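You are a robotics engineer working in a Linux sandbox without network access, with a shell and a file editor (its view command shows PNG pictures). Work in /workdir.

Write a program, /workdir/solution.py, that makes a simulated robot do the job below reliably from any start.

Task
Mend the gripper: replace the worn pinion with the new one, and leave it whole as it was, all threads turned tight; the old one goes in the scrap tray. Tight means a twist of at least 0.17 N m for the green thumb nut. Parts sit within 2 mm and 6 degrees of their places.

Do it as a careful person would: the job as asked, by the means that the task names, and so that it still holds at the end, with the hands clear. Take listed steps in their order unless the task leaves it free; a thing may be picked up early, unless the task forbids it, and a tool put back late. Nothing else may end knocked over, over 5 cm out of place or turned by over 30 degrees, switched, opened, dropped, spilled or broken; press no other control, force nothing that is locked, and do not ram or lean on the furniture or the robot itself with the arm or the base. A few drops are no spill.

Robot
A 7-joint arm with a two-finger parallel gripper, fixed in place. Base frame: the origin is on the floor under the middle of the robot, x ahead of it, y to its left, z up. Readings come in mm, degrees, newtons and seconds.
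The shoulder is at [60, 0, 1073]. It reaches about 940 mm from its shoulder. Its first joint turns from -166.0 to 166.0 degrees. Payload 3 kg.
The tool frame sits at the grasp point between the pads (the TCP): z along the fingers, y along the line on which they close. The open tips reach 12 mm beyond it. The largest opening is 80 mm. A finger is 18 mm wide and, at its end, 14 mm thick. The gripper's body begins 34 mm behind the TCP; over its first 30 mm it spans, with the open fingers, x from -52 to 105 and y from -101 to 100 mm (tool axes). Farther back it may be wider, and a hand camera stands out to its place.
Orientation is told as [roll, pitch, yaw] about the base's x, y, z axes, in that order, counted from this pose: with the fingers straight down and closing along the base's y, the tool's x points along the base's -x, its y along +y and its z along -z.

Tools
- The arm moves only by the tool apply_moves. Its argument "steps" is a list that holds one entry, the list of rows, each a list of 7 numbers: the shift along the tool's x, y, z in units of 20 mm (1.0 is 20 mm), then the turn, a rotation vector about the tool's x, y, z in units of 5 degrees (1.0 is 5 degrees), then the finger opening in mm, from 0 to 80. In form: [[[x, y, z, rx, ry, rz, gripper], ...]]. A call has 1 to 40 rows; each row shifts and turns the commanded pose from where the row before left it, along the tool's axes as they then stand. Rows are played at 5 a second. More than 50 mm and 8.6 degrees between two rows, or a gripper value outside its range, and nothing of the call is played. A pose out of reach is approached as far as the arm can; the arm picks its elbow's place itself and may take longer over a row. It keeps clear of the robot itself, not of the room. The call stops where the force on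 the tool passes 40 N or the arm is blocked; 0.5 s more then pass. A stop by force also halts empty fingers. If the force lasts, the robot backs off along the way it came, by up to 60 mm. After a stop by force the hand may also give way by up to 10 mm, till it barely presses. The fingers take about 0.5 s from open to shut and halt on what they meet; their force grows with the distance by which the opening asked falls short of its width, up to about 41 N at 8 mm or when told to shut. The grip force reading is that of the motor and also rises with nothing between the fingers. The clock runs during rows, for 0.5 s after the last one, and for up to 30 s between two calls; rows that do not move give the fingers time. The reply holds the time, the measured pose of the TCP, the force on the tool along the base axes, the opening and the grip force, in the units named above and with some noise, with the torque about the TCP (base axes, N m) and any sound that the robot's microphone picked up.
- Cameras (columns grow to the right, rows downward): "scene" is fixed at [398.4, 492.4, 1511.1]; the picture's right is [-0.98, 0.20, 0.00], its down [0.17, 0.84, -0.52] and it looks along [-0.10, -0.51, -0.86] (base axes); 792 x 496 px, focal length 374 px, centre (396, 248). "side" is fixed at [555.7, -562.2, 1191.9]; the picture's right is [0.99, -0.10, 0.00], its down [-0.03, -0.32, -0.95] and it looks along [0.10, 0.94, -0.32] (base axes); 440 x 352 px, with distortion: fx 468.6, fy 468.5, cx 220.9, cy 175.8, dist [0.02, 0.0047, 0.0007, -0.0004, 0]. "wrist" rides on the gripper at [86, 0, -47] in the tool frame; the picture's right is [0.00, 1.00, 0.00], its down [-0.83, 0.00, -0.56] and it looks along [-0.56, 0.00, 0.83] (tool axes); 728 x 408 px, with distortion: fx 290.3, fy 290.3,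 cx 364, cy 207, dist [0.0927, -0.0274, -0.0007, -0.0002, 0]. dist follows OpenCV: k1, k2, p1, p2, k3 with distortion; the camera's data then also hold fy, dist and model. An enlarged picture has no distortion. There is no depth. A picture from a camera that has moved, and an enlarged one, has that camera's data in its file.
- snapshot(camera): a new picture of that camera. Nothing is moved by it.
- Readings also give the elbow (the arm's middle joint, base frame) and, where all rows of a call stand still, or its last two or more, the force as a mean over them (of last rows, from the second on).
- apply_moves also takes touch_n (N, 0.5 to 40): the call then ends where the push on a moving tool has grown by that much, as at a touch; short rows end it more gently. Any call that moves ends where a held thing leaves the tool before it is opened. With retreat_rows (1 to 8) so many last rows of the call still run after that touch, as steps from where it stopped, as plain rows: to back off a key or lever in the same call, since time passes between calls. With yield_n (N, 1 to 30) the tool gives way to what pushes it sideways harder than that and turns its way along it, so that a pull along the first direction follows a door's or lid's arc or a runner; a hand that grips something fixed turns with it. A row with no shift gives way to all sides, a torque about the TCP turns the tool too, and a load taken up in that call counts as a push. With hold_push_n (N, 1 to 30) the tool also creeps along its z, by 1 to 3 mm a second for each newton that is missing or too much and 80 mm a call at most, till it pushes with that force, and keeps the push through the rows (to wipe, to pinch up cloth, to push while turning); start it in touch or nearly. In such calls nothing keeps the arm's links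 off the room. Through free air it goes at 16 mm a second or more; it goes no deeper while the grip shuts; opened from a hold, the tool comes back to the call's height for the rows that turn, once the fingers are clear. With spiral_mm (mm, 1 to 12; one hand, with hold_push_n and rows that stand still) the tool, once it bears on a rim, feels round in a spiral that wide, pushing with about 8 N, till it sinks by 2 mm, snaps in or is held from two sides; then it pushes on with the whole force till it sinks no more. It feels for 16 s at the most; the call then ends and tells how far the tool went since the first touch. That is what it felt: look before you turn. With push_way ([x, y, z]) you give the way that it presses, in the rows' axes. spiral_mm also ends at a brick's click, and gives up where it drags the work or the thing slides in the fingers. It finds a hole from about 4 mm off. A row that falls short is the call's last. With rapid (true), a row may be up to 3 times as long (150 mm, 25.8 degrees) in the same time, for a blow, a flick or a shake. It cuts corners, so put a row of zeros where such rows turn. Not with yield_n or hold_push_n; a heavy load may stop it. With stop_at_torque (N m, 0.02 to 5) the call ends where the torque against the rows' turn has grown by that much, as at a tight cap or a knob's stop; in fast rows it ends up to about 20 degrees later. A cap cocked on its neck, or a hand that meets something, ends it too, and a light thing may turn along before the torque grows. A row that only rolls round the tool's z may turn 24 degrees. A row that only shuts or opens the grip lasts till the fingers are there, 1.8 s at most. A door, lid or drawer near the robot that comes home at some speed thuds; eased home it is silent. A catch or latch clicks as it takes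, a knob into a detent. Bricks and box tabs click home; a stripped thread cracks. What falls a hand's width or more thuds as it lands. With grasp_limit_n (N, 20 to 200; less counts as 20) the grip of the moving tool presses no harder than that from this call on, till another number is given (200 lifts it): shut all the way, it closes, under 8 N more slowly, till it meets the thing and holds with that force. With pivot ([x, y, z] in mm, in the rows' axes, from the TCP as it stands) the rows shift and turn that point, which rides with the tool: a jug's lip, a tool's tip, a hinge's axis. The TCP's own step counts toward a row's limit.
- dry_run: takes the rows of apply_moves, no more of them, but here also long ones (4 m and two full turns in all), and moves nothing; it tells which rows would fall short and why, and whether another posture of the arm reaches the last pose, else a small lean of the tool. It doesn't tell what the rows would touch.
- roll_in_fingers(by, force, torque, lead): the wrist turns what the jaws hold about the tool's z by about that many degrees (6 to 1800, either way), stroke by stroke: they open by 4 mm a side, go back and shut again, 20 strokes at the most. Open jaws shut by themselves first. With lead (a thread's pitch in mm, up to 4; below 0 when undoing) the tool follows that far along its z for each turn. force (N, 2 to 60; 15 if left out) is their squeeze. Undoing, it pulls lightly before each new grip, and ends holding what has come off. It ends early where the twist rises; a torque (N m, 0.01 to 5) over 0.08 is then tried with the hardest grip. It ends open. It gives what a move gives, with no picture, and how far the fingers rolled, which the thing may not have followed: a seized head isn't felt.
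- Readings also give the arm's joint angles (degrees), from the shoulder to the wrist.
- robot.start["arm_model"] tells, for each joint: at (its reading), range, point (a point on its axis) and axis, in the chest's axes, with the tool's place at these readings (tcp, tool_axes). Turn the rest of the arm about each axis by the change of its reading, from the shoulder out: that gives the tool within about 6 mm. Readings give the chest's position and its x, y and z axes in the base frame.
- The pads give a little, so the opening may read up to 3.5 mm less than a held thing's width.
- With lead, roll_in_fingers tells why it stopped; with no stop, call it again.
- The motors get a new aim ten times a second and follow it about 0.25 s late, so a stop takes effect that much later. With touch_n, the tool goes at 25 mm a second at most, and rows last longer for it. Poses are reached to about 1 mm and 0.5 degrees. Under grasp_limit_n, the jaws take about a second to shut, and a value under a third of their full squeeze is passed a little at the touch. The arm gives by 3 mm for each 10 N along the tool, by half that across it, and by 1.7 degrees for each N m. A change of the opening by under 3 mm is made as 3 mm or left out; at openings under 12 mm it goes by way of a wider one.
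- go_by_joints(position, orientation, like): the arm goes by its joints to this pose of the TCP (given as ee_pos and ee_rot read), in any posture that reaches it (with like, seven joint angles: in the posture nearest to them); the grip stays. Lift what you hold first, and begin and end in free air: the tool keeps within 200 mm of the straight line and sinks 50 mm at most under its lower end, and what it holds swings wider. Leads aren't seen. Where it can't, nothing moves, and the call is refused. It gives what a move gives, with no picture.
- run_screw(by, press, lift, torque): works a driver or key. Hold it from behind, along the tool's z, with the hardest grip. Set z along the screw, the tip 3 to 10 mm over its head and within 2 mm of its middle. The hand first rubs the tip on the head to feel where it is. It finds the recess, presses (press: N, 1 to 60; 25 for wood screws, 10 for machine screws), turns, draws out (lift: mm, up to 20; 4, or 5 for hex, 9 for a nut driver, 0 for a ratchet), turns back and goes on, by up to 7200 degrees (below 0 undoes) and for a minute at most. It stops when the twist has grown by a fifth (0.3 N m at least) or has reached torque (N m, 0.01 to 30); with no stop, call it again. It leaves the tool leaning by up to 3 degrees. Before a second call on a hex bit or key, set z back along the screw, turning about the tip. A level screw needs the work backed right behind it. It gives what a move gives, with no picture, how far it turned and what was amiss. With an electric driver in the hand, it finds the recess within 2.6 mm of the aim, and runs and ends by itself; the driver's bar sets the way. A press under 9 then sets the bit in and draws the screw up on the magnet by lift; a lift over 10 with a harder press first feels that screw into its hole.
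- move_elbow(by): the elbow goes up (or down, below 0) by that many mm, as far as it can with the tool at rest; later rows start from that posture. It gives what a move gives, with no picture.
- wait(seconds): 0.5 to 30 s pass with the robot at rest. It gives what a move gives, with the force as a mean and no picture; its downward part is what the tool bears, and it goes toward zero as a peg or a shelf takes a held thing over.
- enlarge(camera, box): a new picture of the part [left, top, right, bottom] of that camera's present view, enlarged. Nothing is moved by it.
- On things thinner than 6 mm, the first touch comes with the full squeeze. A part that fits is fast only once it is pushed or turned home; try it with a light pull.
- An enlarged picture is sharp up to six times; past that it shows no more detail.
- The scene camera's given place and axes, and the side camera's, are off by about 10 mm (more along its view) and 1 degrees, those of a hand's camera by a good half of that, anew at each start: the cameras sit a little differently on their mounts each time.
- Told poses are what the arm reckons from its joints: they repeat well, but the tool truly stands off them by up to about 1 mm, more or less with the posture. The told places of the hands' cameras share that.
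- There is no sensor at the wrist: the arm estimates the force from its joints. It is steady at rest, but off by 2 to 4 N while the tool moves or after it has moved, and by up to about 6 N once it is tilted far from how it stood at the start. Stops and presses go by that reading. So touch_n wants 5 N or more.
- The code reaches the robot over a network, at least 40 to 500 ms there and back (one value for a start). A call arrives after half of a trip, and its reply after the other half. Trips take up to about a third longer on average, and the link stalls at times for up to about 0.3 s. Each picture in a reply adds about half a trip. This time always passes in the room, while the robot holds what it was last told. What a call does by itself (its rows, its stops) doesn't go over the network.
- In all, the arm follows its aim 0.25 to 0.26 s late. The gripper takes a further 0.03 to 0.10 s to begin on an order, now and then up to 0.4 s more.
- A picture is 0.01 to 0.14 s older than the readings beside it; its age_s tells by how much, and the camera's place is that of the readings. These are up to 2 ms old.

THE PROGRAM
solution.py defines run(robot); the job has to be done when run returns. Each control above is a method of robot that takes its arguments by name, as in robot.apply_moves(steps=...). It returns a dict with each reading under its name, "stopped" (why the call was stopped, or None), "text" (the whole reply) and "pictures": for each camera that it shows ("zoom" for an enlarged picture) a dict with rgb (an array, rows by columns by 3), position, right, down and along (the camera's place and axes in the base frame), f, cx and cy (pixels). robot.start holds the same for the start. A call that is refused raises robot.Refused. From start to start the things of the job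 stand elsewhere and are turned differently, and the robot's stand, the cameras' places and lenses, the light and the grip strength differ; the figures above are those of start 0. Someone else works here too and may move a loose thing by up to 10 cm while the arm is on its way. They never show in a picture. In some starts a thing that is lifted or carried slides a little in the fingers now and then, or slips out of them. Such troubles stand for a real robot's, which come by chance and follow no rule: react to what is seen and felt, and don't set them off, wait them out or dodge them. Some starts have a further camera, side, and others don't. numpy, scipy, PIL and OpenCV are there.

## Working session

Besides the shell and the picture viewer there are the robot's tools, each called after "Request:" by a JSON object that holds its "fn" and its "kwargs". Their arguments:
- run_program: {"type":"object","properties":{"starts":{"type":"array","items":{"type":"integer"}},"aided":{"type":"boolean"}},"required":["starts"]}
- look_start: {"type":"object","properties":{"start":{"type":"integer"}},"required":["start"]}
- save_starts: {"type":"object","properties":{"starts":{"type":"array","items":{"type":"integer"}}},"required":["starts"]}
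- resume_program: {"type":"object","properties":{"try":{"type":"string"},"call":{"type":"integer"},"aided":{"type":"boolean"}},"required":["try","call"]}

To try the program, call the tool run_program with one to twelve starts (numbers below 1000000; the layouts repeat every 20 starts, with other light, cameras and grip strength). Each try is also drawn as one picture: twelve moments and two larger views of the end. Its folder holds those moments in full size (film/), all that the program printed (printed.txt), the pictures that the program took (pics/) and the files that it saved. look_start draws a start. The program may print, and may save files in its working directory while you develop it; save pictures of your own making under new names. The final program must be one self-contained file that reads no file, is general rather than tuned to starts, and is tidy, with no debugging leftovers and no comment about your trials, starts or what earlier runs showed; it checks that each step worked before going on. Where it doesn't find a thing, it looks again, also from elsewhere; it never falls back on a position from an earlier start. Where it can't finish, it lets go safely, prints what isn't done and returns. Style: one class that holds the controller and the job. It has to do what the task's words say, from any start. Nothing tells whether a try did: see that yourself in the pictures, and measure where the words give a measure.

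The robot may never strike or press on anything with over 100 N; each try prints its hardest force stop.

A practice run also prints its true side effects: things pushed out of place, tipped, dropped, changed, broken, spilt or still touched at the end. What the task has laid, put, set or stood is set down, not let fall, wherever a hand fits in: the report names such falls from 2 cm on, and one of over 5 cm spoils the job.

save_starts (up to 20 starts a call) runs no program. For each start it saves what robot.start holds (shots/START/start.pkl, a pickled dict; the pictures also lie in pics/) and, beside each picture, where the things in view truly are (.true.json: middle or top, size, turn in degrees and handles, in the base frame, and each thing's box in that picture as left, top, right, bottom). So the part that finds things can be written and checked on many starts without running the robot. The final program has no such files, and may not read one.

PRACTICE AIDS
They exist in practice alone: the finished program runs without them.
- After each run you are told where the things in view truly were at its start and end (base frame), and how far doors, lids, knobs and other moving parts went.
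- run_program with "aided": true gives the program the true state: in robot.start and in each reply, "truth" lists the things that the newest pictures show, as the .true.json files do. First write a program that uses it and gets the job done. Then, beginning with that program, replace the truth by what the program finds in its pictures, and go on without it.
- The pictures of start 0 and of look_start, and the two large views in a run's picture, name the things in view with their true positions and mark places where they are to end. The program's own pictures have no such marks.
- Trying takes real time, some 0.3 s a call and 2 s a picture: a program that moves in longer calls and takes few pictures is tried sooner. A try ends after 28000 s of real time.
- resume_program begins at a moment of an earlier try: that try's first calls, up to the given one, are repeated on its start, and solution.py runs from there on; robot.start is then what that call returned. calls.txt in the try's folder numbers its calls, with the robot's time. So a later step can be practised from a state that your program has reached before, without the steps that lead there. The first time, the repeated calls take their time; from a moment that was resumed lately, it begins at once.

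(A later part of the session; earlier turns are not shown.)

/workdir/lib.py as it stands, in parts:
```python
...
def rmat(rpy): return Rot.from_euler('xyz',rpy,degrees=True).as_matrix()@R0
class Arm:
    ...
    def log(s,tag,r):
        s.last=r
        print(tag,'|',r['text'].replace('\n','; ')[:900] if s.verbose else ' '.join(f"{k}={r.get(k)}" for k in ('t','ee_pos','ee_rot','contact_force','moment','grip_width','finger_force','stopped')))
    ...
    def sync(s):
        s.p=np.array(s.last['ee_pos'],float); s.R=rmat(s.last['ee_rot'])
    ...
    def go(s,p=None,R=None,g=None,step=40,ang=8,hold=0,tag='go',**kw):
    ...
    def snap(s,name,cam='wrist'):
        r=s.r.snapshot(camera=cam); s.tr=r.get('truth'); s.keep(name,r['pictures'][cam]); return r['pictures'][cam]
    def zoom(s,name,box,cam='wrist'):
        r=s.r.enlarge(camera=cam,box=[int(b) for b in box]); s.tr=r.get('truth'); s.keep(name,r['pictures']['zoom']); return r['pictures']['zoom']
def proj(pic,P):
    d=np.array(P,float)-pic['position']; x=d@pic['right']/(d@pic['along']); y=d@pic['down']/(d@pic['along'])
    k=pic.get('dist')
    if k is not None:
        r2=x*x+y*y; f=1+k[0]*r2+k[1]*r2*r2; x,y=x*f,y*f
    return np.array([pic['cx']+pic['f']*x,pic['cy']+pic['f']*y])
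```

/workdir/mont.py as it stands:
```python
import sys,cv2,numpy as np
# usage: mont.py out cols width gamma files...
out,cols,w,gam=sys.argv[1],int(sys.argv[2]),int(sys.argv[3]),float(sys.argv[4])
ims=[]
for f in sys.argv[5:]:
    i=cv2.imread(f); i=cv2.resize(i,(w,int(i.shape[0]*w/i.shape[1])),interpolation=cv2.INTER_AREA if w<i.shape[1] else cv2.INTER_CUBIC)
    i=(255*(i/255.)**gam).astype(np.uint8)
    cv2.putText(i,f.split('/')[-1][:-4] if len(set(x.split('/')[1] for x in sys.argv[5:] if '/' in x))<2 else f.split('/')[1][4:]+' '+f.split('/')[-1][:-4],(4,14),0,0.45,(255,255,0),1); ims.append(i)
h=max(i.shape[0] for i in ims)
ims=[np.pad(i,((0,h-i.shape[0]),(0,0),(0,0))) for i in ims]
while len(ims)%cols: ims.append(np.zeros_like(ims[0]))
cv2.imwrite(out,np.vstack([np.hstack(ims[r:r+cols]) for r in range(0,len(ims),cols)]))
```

Request:
{"fn": "run_program", "kwargs": {"starts": [1], "aided": true}}

```text
start 1: the program ran to its end; ended at 84 s after 23 calls; force stops 0; side effects: none; picture: runs/004_start1/film.png
truly, at the start (base frame, mm): gripper jaw middle [575.0, 221.0, 811.0], turned -45.0 degrees; gripper jaw middle [549.0, 225.0, 811.0], turned 135.0 degrees; pinion middle [436.0, 186.0, 731.0], turned 126.0 degrees; gripper bridge middle [562.0, 223.0, 810.0], turned -45.0 degrees; green thumb nut middle [528.0, 189.0, 822.0], turned -45.0 degrees; green thumb nut middle [596.0, 257.0, 822.0], turned -45.0 degrees; worn pinion middle [562.0, 223.0, 789.0], turned -45.0 degrees; scrap top [513.0, 98.0, 724.0], turned 95.0 degrees; scrap tray middle [513.0, 98.0, 734.0], turned 95.0 degrees; USB cable connector middle [629.0, -195.0, 723.0], turned -135.0 degrees
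truly, at the end (base frame, mm): gripper jaw middle [575.0, 221.0, 811.0], turned -45.0 degrees; gripper jaw middle [549.0, 225.0, 811.0], turned 135.0 degrees; pinion middle [436.0, 186.0, 731.0], turned 126.0 degrees; brass collar middle [562.0, 223.0, 804.0], turned -45.0 degrees; gripper bridge middle [562.0, 223.0, 810.0], turned -45.0 degrees; green thumb nut middle [528.0, 189.0, 825.0], turned 165.0 degrees; green thumb nut middle [596.0, 257.0, 822.0], turned -45.0 degrees; worn pinion middle [562.0, 223.0, 789.0], turned -45.0 degrees; scrap top [513.0, 98.0, 724.0], turned 95.0 degrees; scrap tray middle [513.0, 98.0, 734.0], turned 95.0 degrees; gripper leaflet middle [873.0, 372.0, 853.0], turned -54.0 degrees; USB cable connector middle [704.0, -187.0, 723.0], turned 45.0 degrees; USB cable middle [707.0, -198.0, 722.0]
 1072.9]; chest axes: [[1.0, 0.0, 0.0], [0.0, 1.0, 0.0], [0.0, 0.0, 1.0]]
roll | t: 83.5; ee_pos: [528.4, 188.9, 832.3]; ee_rot: [0.2, -0.2, -104.9]; contact_force: [-0.9, 0.5, -0.4]; mean force: [-0.88, 0.5, -0.48]; moment: [-0.2, 0.14, 0.05]; grip_width: 36.2; finger_force: 0.2; joint angles: [-32.8, 29.7, 51.1, 133.5, -43.4, 34.6, -202.9]; elbow: [263.9, -55.0, 1322.0]; chest position: [-0.0, 0.1, 1072.9]; chest axes: [[1.0, 0.0, 0.0], [0.0, 1.0, 0.0], [0.0, 0.0, 1.0]]; fingers rolled: -930.0; strokes: 6
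[{'name': 'gripper jaw', 'centre': [575.0, 221.0, 811.0], 'size': [94.0, 38.0, 66.0], 'yaw': -45.0, 'tilt': 0, 'foot_top_z': [778.0, 844.0]}, {'name': 'gripper jaw', 'centre': [549.0, 225.0, 811.0], 'size': [94.0, 38.0, 66.0], 'yaw': 135.0, 'tilt': 0, 'foot_top_z': [778.0, 844.0]}, {'name': 'pinion', 'centre': [436.0, 186.0, 731.0], 'size': [31.0, 32.0, 22.0], 'yaw': 126.0, 'tilt': 0, 'foot_top_z': [720.0, 742.0]}, {'name': 'brass collar', 'centre': [562.0, 223.0, 804.0], 'size': [20.0, 20.0, 9.0], 'yaw': -45.0, 'tilt': 0, 'foot_top_z': [800.0, 809.0]}, {'name': 'gripper bridge', 'centre': [562.0, 223.0, 810.0], 'size': [32.0, 120.0, 39.0], 'yaw': -45.0, 'tilt': 0, 'foot_top_z': [790.0, 830.0]}, {'name': 'green thumb nut', 'centre': [528.0, 189.0, 825.0], 'size': [24.0, 24.0, 13.0], 'yaw': 165.0, 'tilt': 0, 'foot_top_z': [818.0, 831.0]}, {'name': 'green thumb nut', 'centre': [596.0, 257.0, 822.0], 'size': [24.0, 24.0, 13.0], 'yaw': -45.0, 'tilt': 0, 'foot_top_z': [816.0, 829.0]}, {'name': 'worn pinion', 'centre': [562.0, 223.0, 789.0], 'size': [31.0, 32.0, 22.0], 'yaw': -45.0, 'tilt': 0, 'foot_top_z': [778.0, 800.0]}, {'name': 'scrap', 'top': [513.0, 98.0, 724.0], 'size': [104.0, 74.0], 'yaw': 95.0}, {'name': 'scrap tray', 'centre': [513.0, 98.0, 734.0], 'size': [110.0, 80.0, 28.0], 'yaw': 95.0, 'tilt': 0, 'foot_top_z': [720.0, 748.0]}, {'name': 'gripper leaflet', 'centre': [873.0, 372.0, 853.0], 'size': [420.0, 193.0, 265.0], 'yaw': -54.0, 'tilt': 0, 'foot_top_z': [720.0, 985.0]}, {'name': 'USB cable connector', 'centre': [629.0, -195.0, 723.0], 'size': [25.0, 12.0, 6.0], 'yaw': -135.0, 'tilt': 0, 'foot_top_z': [720.0, 726.0]}, {'name': 'USB cable connector', 'centre': [704.0, -187.0, 723.0], 'size': [25.0, 12.0, 6.0], 'yaw': 45.0, 'tilt': 0, 'foot_top_z': [720.0, 726.0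]}, {'name': 'USB cable', 'centre': [707.0, -198.0, 722.0], 'corners': [[759.0, -209.0, 722.0], [714.0, -146.0, 722.0], [637.0, -187.0, 723.0], [702.0, -251.0, 722.0]], 'top_z': 723.0}]
```

```bash
cd /workdir; cut -c1-900 runs/004_start1/printed.txt | head -12; cat runs/004_start1/calls.txt | cut -c1-200; python3 mont.py v/a.png 3 640 0.7 runs/004_start1/board_z*.png; python3 mont.py v/b.png 3 640 0.6 runs/004_start1/{hand0,hand1,asm,atnut,atnut2,rolled}.png
```

```text
go | t=2.9 ee_pos=[604.4, 265.2, 1010.1] ee_rot=[0.0, -24.9, 45.2] contact_force=[-1.3, -1.3, 1.2] moment=[-0.08, 0.23, 0.2] grip_width=79.9 finger_force=0.1 stopped=None
-2.569478264513442
go | t=7.7 ee_pos=[562.0, 222.9, 880.2] ee_rot=[-0.1, 0.0, -2.8] contact_force=[0.3, -0.7, 1.2] moment=[0.11, 0.28, 0.21] grip_width=40.1 finger_force=0.2 stopped=None
go | t=11.1 ee_pos=[562.4, 223.2, 880.1] ee_rot=[-0.1, -0.1, 87.7] contact_force=[0.2, -1.1, 0.3] moment=[0.14, 0.27, 0.08] grip_width=40.1 finger_force=0.1 stopped=None
go | t: 13.6; ee_pos: [528.7, 189.1, 880.2]; ee_rot: [0.0, -0.1, 44.6]; contact_force: [-0.7, 0.7, 0.6]; moment: [-0.13, 0.12, 0.09]; grip_width: 36.0; finger_force: 0.0; joint angles: [11.1, 11.3, 10.5, 136.6, -3.8, 32.3, -19.9]; elbow: [195.9, 41.9, 1367.1]; joints allow a turn about the tool's z of: [140.0, -230.0]; chest position: [-0.0, 0.1, 1072.9]; chest axes: [[1.0, 0.0, 0.0], [0.0, 1.0, 0.0], [0.0, 0.0, 1.0]]
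go | t: 16.2; ee_pos: [527.9, 189.4, 830.0]; ee_rot: [0.0, 0.0, 44.8]; contact_force: [-0.2, -0.8, 1.6]; moment: [-0.06, 0.18, -0.1]; grip_width: 36.0; finger_force: 0.0; joint angles: [12.1, 18.3, 9.2, 136.3, -6.7, 25.7, -18.0]; elbow: [230.0, 49.9, 1347.1]; joints allow a turn about the tool's z of: [180.0, -230.0]; chest position: [-0.0, 0.1, 1072.9]; chest axes: [[1.0, 0.0, 0.0], [0.0, 1.0, 0.0], [0.0, 0.0, 1.0]]
go | t: 18.6; ee_pos: [528.3, 188.8, 830.3]; ee_rot: [-0.1, -0.1, 44.8]; contact_force: [2.1, -2.4, 1.5]; mean force: [1.31, -1.89, 1.46]; moment: [-0.05, 0.17, -0.1]; grip_width: 23.3; finger_force: 18.3; joint angles: [12.0, 18.3, 9.1, 136.3, -6.7, 25.7, -18.0]; elbow: [230.0, 49.9, 1347.1]; joints allow a turn about the tool's z of: [180.0, -230.0]; chest position: [0.1, 0.1, 1072.9]; chest axes: [[1.0, 0.0, -0.0001], [0.0, 1.0, 0.0], [0.0001, 0.0, 1.0]]
go | t: 20.2; ee_pos: [528.1, 189.0, 830.2]; ee_rot: [-0.1, -0.1, 44.8]; contact_force: [-0.1, -0.7, 0.7]; mean force: [0.22, -0.98, 0.92]; moment: [0.01, 0.32, 0.05]; grip_width: 34.3; finger_force: 0.1; joint angles: [12.0, 18.3, 9.1, 136.3, -6.7, 25.6, -18.0]; elbow: [230.0, 49.9, 1347.1]; joints allow a turn about the tool's z of: [180.0, -230.0]; chest position: [-0.0, 0.1, 1072.9]; chest axes: [[1.0, 0.0, 0.0], [0.0, 1.0, 0.0], [0.0, 0.0, 1.0]]
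roll | t: 83.5; ee_pos: [528.4, 188.9, 832.3]; ee_rot: [0.2, -0.2, -104.9]; contact_force: [-0.9, 0.5, -0.4]; mean force: [-0.88, 0.5, -0.48]; moment: [-0.2, 0.14, 0.05]; grip_width: 36.2; finger_force: 0.2; joint angles: [-32.8, 29.7, 51.1, 133.5, -43.4, 34.6, -202.9]; elbow: [263.9, -55.0, 1322.0]; chest position: [-0.0, 0.1, 1072.9]; chest axes: [[1.0, 0.0, 0.0], [0.0, 1.0, 0.0], [0.0, 0.0, 1.0]]; fingers rolled: -930.0; strokes: 6
[{'name': 'gripper jaw', 'centre': [575.0, 221.0, 811.0], 'size': [94.0, 38.0, 66.0], 'yaw': -45.0, 'tilt': 0, 'foot_top_z': [778.0, 844.0]}, {'name': 'gripper jaw', 'centre': [549.0, 225.0, 811.0], 'size': [94.0, 38.0, 66.0], 'yaw': 135.0, 'tilt': 0, 'foot_top_z': [778.0, 844.0]}, {'name': 'pinion', 'centre': [436.0, 186.0, 731.0], 'size': [31.0, 32.0, 22.0], 'yaw': 126.0, 'tilt': 0, 'foot_top_z': [720.0, 742.0]}, {'name': 'brass collar', 'centre': [562.0, 223.0, 804.0], 'size': [20.0, 20.0, 9.0], 'yaw': -45.0, 'tilt': 0, 'foot_top_z': [800.0, 809.0]}, {'name': 'gripper bridge', 'centre': [562.0, 223.0, 810.0], 'size': [32.0, 120.0, 39.0], 'yaw': -45.0, 'tilt': 0, 'foot_top_z': [790.0, 830.0]}, {'name': 'green thumb nut', 'centre': [528.0, 189.0, 825.0], 'size': [24.0, 24.0, 13.0], 'yaw': 165.0, 'tilt': 0, 'foot_top_z': [818.0, 831.0]}, {'name': 'green thumb nut', 'centre': [596.0, 257.
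1 2.9 s apply_moves
2 3.0 s snapshot
3 3.3 s enlarge
4 3.6 s enlarge
5 3.9 s enlarge
6 4.2 s enlarge
7 4.6 s enlarge
8 4.9 s enlarge
9 5.2 s enlarge
10 5.5 s enlarge
11 7.7 s apply_moves
12 7.9 s enlarge
13 11.1 s apply_moves
14 11.3 s enlarge
15 11.6 s enlarge
16 13.6 s apply_moves
17 16.2 s apply_moves
18 16.4 s snapshot
19 18.6 s apply_moves
20 18.8 s snapshot
21 20.2 s apply_moves
22 83.5 s roll_in_fingers
23 83.7 s snapshot
```

View /workdir/v/a.png

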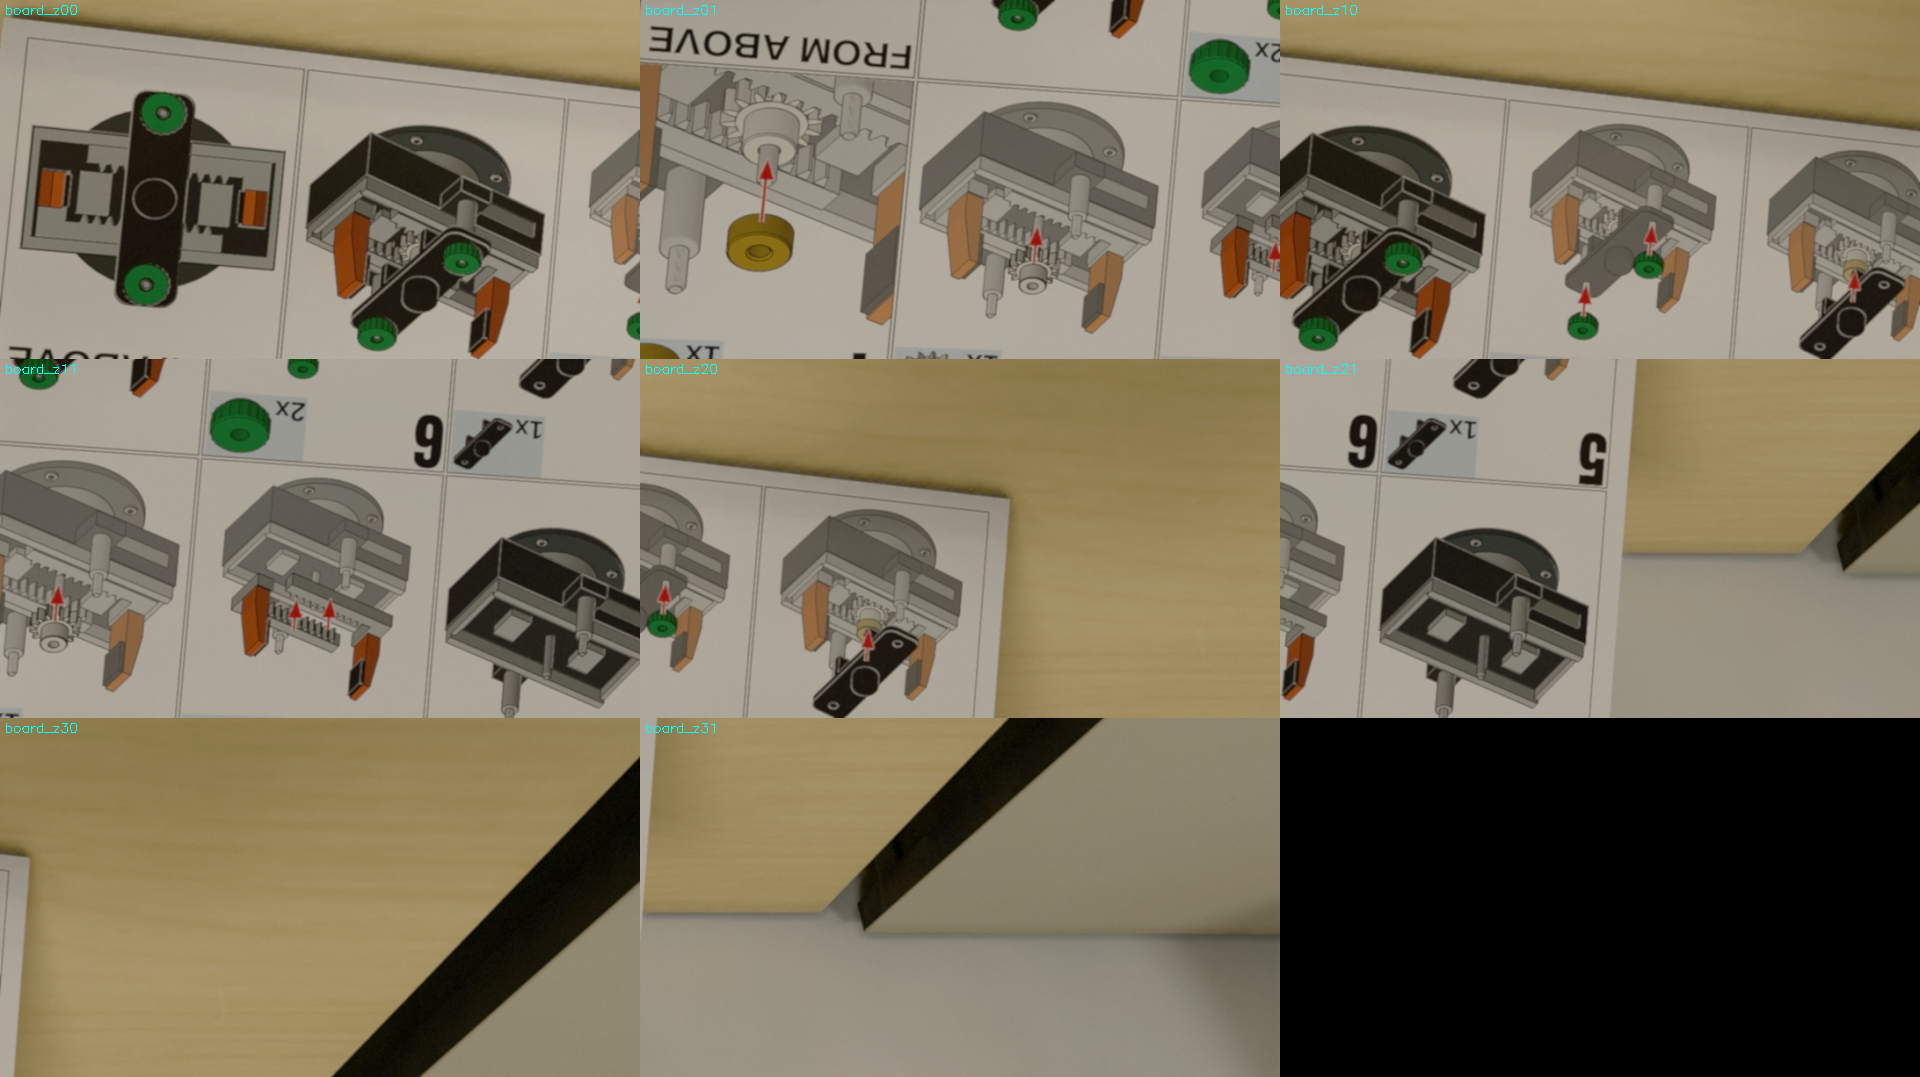

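View /workdir/v/b.png

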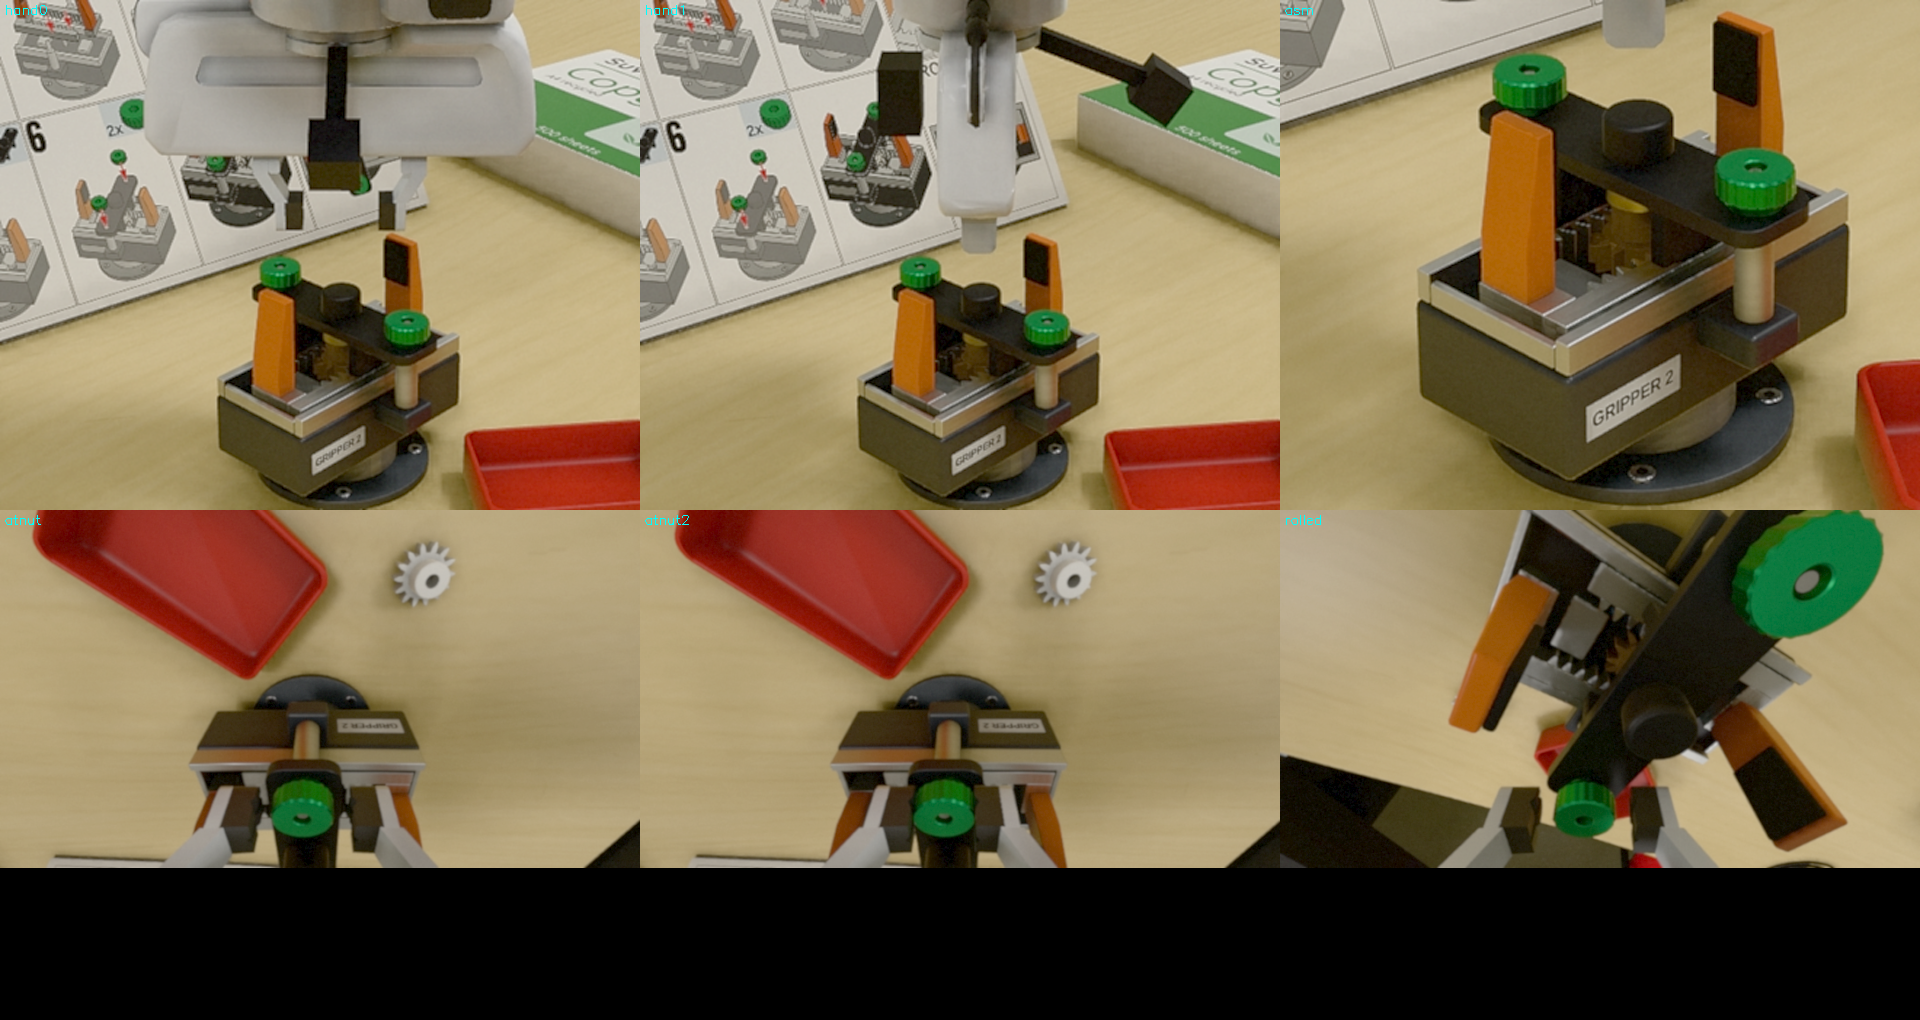

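```bash
cd /workdir; cat >> lib.py <<'EOF'
Rz=lambda y:Rot.from_euler('z',y,degrees=True).as_matrix()
def tprint(a,names=None):
    print('   TRUTH',' ; '.join(f"{t['name']} {t.get('centre')} y{t.get('yaw')} t{t.get('tilt')} {t.get('foot_top_z')}" for t in a.tr if 'centre' in t and 'USB' not in t['name'] and 'leaf' not in t['name'] and (names is None or any(n in t['name'] for n in names))))
def brief(tag,r):
    print(tag,'|','; '.join(l for l in r['text'].split('\n') if not l.startswith(('chest','elbow'))), '| stopped',r['stopped'])
Arm.log=lambda s,tag,r:(setattr(s,'last',r),brief(tag,r))
EOF
cat > e3.py <<'EOF'
import time
def run(robot):
    a=Arm(robot); a.g=36
    c=np.array([562,223,810.]); yaw=45; u=Rz(yaw)@[1,0,0]; v=Rz(yaw)@[0,1,0]
    t0=time.time()
    for k in range(5):
        r=robot.roll_in_fingers(by=-1800,force=20,lead=-1.0,torque=0.5); a.log('roll',r); a.sync()
        print(time.time()-t0, [k for k in r])
        a.snap(f'rolled{k}'); tprint(a,['nut'])
        if r['finger_force']>5: break
EOF
cat lib.py e3.py > solution.py
```

```text
(no output)
```

Request:
{"fn": "resume_program", "kwargs": {"try": "004_start1", "call": 22, "aided": true}}

```text
start 1: the program ran to its end; ended at 186 s after 4 calls; force stops 0; side effects: gr nut0 is still touched; picture: runs/005_start1/film.png
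truly, at the start (base frame, mm): gripper jaw middle [575.0, 221.0, 811.0], turned -45.0 degrees; gripper jaw middle [549.0, 225.0, 811.0], turned 135.0 degrees; pinion middle [436.0, 186.0, 731.0], turned 126.0 degrees; gripper bridge middle [562.0, 223.0, 810.0], turned -45.0 degrees; green thumb nut middle [528.0, 189.0, 822.0], turned -45.0 degrees; green thumb nut middle [596.0, 257.0, 822.0], turned -45.0 degrees; worn pinion middle [562.0, 223.0, 789.0], turned -45.0 degrees; scrap top [513.0, 98.0, 724.0], turned 95.0 degrees; scrap tray middle [513.0, 98.0, 734.0], turned 95.0 degrees; USB cable connector middle [629.0, -195.0, 723.0], turned -135.0 degrees
truly, at the end (base frame, mm): gripper jaw middle [575.0, 221.0, 811.0], turned -45.0 degrees; gripper jaw middle [549.0, 225.0, 811.0], turned 135.0 degrees; pinion middle [436.0, 186.0, 731.0], turned 126.0 degrees; gripper bridge middle [562.0, 223.0, 810.0], turned -45.0 degrees; green thumb nut middle [528.0, 189.0, 833.0], turned -19.0 degrees; green thumb nut middle [596.0, 257.0, 822.0], turned -45.0 degrees; worn pinion middle [562.0, 223.0, 789.0], turned -45.0 degrees; scrap top [513.0, 98.0, 724.0], turned 95.0 degrees; scrap tray middle [513.0, 98.0, 734.0], turned 95.0 degrees; gripper leaflet middle [873.0, 372.0, 853.0], turned -54.0 degrees; USB cable connector middle [629.0, -195.0, 723.0], turned -135.0 degrees; USB cable connector middle [704.0, -187.0, 723.0], turned 45.0 degrees; USB cable middle [707.0, -198.0, 722.0]
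roll | t: 155.3; ee_pos: [528.1, 188.4, 835.0]; ee_rot: [0.8, -0.4, -104.5]; contact_force: [-0.1, 0.5, 0.5]; mean force: [-0.12, 0.5, 0.46]; moment: [-0.01, 0.21, 0.18]; grip_width: 36.2; finger_force: 0.2; joint angles: [-33.2, 29.3, 51.6, 133.8, -44.0, 34.6, -202.7]; fingers rolled: -900.0; strokes: 6 | stopped None
73.01700615882874 ['stopped', 'text', 't', 'ee_pos', 'ee_rot', 'contact_force', 'mean force', 'moment', 'grip_width', 'finger_force', 'joint angles', 'elbow', 'chest position', 'chest axes', 'fingers rolled', 'strokes', 'truth', 'pictures']
   TRUTH green thumb nut [528.0, 189.0, 827.0] y-17.0 t0 [821.0, 834.0] ; green thumb nut [596.0, 257.0, 822.0] y-45.0 t0 [816.0, 829.0]
roll | t: 185.9; ee_pos: [528.3, 188.6, 842.0]; ee_rot: [0.4, -0.5, -104.6]; contact_force: [-0.4, -0.4, 0.0]; moment: [0.03, 0.19, 0.11]; grip_width: 23.3; finger_force: 18.0; joint angles: [-35.5, 29.4, 54.2, 133.7, -43.7, 36.2, -202.9]; fingers rolled: -360.0; strokes: 3; stopped: it has come off its thread and is still held | stopped it has come off its thread and is still held
97.74902486801147 ['stopped', 'text', 't', 'ee_pos', 'ee_rot', 'contact_force', 'moment', 'grip_width', 'finger_force', 'joint angles', 'elbow', 'chest position', 'chest axes', 'fingers rolled', 'strokes', 'truth', 'pictures']
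   TRUTH green thumb nut [528.0, 189.0, 833.0] y-19.0 t0 [827.0, 840.0] ; green thumb nut [596.0, 257.0, 822.0] y-45.0 t0 [816.0, 829.0]
```

```bash
cd /workdir; ls runs; cat runs/005*/printed.txt; cat runs/005*/calls.txt | tail
```

```text
002_start1
003_start1
004_start1
005_start1
roll | t: 155.3; ee_pos: [528.1, 188.4, 835.0]; ee_rot: [0.8, -0.4, -104.5]; contact_force: [-0.1, 0.5, 0.5]; mean force: [-0.12, 0.5, 0.46]; moment: [-0.01, 0.21, 0.18]; grip_width: 36.2; finger_force: 0.2; joint angles: [-33.2, 29.3, 51.6, 133.8, -44.0, 34.6, -202.7]; fingers rolled: -900.0; strokes: 6 | stopped None
73.01700615882874 ['stopped', 'text', 't', 'ee_pos', 'ee_rot', 'contact_force', 'mean force', 'moment', 'grip_width', 'finger_force', 'joint angles', 'elbow', 'chest position', 'chest axes', 'fingers rolled', 'strokes', 'truth', 'pictures']
   TRUTH green thumb nut [528.0, 189.0, 827.0] y-17.0 t0 [821.0, 834.0] ; green thumb nut [596.0, 257.0, 822.0] y-45.0 t0 [816.0, 829.0]
roll | t: 185.9; ee_pos: [528.3, 188.6, 842.0]; ee_rot: [0.4, -0.5, -104.6]; contact_force: [-0.4, -0.4, 0.0]; moment: [0.03, 0.19, 0.11]; grip_width: 23.3; finger_force: 18.0; joint angles: [-35.5, 29.4, 54.2, 133.7, -43.7, 36.2, -202.9]; fingers rolled: -360.0; strokes: 3; stopped: it has come off its thread and is still held | stopped it has come off its thread and is still held
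97.74902486801147 ['stopped', 'text', 't', 'ee_pos', 'ee_rot', 'contact_force', 'moment', 'grip_width', 'finger_force', 'joint angles', 'elbow', 'chest position', 'chest axes', 'fingers rolled', 'strokes', 'truth', 'pictures']
   TRUTH green thumb nut [528.0, 189.0, 833.0] y-19.0 t0 [827.0, 840.0] ; green thumb nut [596.0, 257.0, 822.0] y-45.0 t0 [816.0, 829.0]
17 16.2 s apply_moves
18 16.4 s snapshot
19 18.6 s apply_moves
20 18.8 s snapshot
21 20.2 s apply_moves
22 83.5 s roll_in_fingers
23 155.3 s roll_in_fingers
24 155.4 s snapshot
25 185.9 s roll_in_fingers
26 186.0 s snapshot
```

```bash
cd /workdir; cat >> lib.py <<'EOF'
def zoom_at(a,name,P,half=45):
    pic=dict(position=a.p+a.R@np.array([85.6,0,-48.2]),right=a.R@[0,1,0],down=a.R@[-.8266,0,-.5628],along=a.R@[-.5628,0,.8266],f=290.3,cx=364,cy=207,dist=[.0927,-.0274])
    q=proj(pic,P); x0=np.clip(q[0]-half*1.78,0,728-half*3.56); y0=np.clip(q[1]-half,0,408-2*half)
    return a.zoom(name,[x0,y0,x0+half*3.56,y0+2*half])
def stroke(a,deg,g,**kw):
    n=int(np.ceil(abs(deg)/24))
    r=a.r.apply_moves(steps=[[[0,0,0,0,0,deg/n/5,g]]*n],**kw); a.log('stroke',r)
    a.R=a.R@Rz(deg)
    if r['stopped']: a.sync()
    return r
EOF
cat > e4.py <<'EOF'
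def run(robot):
    a=Arm(robot); a.g=0
    c=np.array([562,223,810.]); yaw=45; u=Rz(yaw)@[1,0,0]; v=Rz(yaw)@[0,1,0]
    R=rmat([0,0,yaw])
    a.go(a.p+[0,0,40],step=10)
    zoom_at(a,'nut_in_hand',a.p+[0,0,-5])
    stroke(a,-150,0)
    spot=c+v*130-u*40; spot[2]=770
    a.go(np.r_[spot[:2],900],R)
    a.go(spot)
    a.go(spot-[0,0,45],step=5,touch_n=5)
    a.sync(); a.go(g=40,hold=1)
    zoom_at(a,'nut_table',a.p+[0,0,-5]); tprint(a,['nut'])
    a.go(np.r_[spot[:2],900],R)
    n=c+u*48
    a.go(np.r_[n[:2],880],R,g=36)
    zoom_at(a,'stud',c-u*48+[0,0,10])
    stroke(a,140,36)
    a.go(np.r_[n[:2],830],step=15)
    for k in range(9):
        a.go(g=0,hold=1,grasp_limit_n=25)
        stroke(a,-270,0)
        a.go(a.p+[0,0,2.5],hold=3)
        if k>=6: a.snap(f'k{k}'); tprint(a,['nut'])
        if a.last['contact_force'][2]>-3 and k>5: break
        a.go(a.p-[0,0,1.75])
        a.go(g=34)
        stroke(a,270,34)
EOF
cat lib.py e4.py > solution.py
```

```text
(no output)
```

Request:
{"fn": "resume_program", "kwargs": {"try": "005_start1", "call": 25, "aided": true}}

```text
start 1: the program ran to its end; ended at 278 s after 53 calls; force stops 2, the hardest at 40 N; side effects: none; picture: runs/006_start1/film.png
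truly, at the start (base frame, mm): gripper jaw middle [575.0, 221.0, 811.0], turned -45.0 degrees; gripper jaw middle [549.0, 225.0, 811.0], turned 135.0 degrees; pinion middle [436.0, 186.0, 731.0], turned 126.0 degrees; gripper bridge middle [562.0, 223.0, 810.0], turned -45.0 degrees; green thumb nut middle [528.0, 189.0, 822.0], turned -45.0 degrees; green thumb nut middle [596.0, 257.0, 822.0], turned -45.0 degrees; worn pinion middle [562.0, 223.0, 789.0], turned -45.0 degrees; scrap top [513.0, 98.0, 724.0], turned 95.0 degrees; scrap tray middle [513.0, 98.0, 734.0], turned 95.0 degrees; USB cable connector middle [629.0, -195.0, 723.0], turned -135.0 degrees
truly, at the end (base frame, mm): gripper jaw middle [575.0, 221.0, 811.0], turned -45.0 degrees; gripper jaw middle [549.0, 225.0, 811.0], turned 135.0 degrees; pinion middle [436.0, 186.0, 731.0], turned 126.0 degrees; gripper bridge middle [562.0, 223.0, 810.0], turned -45.0 degrees; green thumb nut middle [500.0, 97.0, 730.0], turned 100.0 degrees; green thumb nut middle [596.0, 257.0, 822.0], turned -45.0 degrees; worn pinion middle [562.0, 223.0, 789.0], turned -45.0 degrees; scrap top [513.0, 97.0, 724.0], turned 95.0 degrees; scrap tray middle [513.0, 97.0, 734.0], turned 95.0 degrees; USB cable connector middle [629.0, -195.0, 723.0], turned -135.0 degrees; USB cable connector middle [704.0, -187.0, 723.0], turned 45.0 degrees; USB cable middle [707.0, -198.0, 722.0]
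.0; finger_force: 23.0; joint angles: [-68.2, 70.4, 76.1, 141.6, -89.8, 67.3, -208.8]; joints allow a turn about the tool's z of: [320.0, 0.0]; stops so far: 2, the hardest at 40 N | stopped None
go | t: 267.0; ee_pos: [474.9, 129.8, 797.8]; ee_rot: [0.9, -1.7, -80.0]; contact_force: [0.5, -0.2, 0.2]; moment: [-0.07, 0.34, 0.11]; grip_width: 0.0; finger_force: 23.0; joint angles: [-68.1, 70.4, 75.8, 141.5, -90.0, 67.1, -208.7]; joints allow a turn about the tool's z of: [320.0, 0.0]; stops so far: 2, the hardest at 40 N | stopped None
go | t: 268.1; ee_pos: [474.9, 129.9, 797.8]; ee_rot: [0.9, -1.7, -80.0]; contact_force: [0.5, -0.3, 0.2]; mean force: [0.43, -0.25, 0.2]; moment: [-0.07, 0.33, 0.12]; grip_width: 34.1; finger_force: 0.1; joint angles: [-68.1, 70.5, 75.8, 141.5, -90.0, 67.1, -208.7]; joints allow a turn about the tool's z of: [320.0, 0.0]; stops so far: 2, the hardest at 40 N | stopped None
stroke | t: 271.2; ee_pos: [474.5, 130.1, 798.1]; ee_rot: [-1.6, -0.8, 9.8]; contact_force: [1.6, 0.2, 1.0]; moment: [0.02, 0.26, -0.01]; grip_width: 34.1; finger_force: 0.0; joint angles: [-68.4, 71.6, 76.2, 141.6, -90.4, 68.2, 61.5]; joints allow a turn about the tool's z of: [50.0, -270.0]; stops so far: 2, the hardest at 40 N | stopped None
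go | t: 273.2; ee_pos: [474.4, 129.7, 798.1]; ee_rot: [-1.6, -0.8, 10.0]; contact_force: [1.4, 0.2, 1.0]; mean force: [1.42, 0.18, 0.96]; moment: [0.06, 0.23, -0.03]; grip_width: 0.0; finger_force: 0.0; joint angles: [-68.5, 71.6, 76.2, 141.6, -90.4, 68.2, 61.3]; joints allow a turn about the tool's z of: [50.0, -270.0]; stops so far: 2, the hardest at 40 N | stopped None
stroke | t: 276.3; ee_pos: [474.9, 129.8, 797.7]; ee_rot: [0.7, -1.9, -79.6]; contact_force: [0.5, -0.6, 2.0]; moment: [-0.05, 0.2, 0.06]; grip_width: 0.0; finger_force: 0.0; joint angles: [-68.0, 70.7, 75.9, 141.5, -90.0, 67.6, -209.0]; joints allow a turn about the tool's z of: [320.0, 0.0]; stops so far: 2, the hardest at 40 N | stopped None
go | t: 277.8; ee_pos: [474.3, 129.7, 800.3]; ee_rot: [0.8, -1.9, -80.0]; contact_force: [0.2, -0.4, 1.2]; mean force: [0.24, -0.4, 1.29]; moment: [0.1, 0.23, -0.01]; grip_width: 0.0; finger_force: 0.1; joint angles: [-68.3, 70.5, 76.3, 141.7, -89.8, 67.6, -208.7]; joints allow a turn about the tool's z of: [330.0, 0.0]; stops so far: 2, the hardest at 40 N | stopped None
   TRUTH green thumb nut [500.0, 97.0, 730.0] y100.0 t180 [724.0, 737.0] ; green thumb nut [596.0, 257.0, 822.0] y-45.0 t0 [816.0, 829.0]
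```

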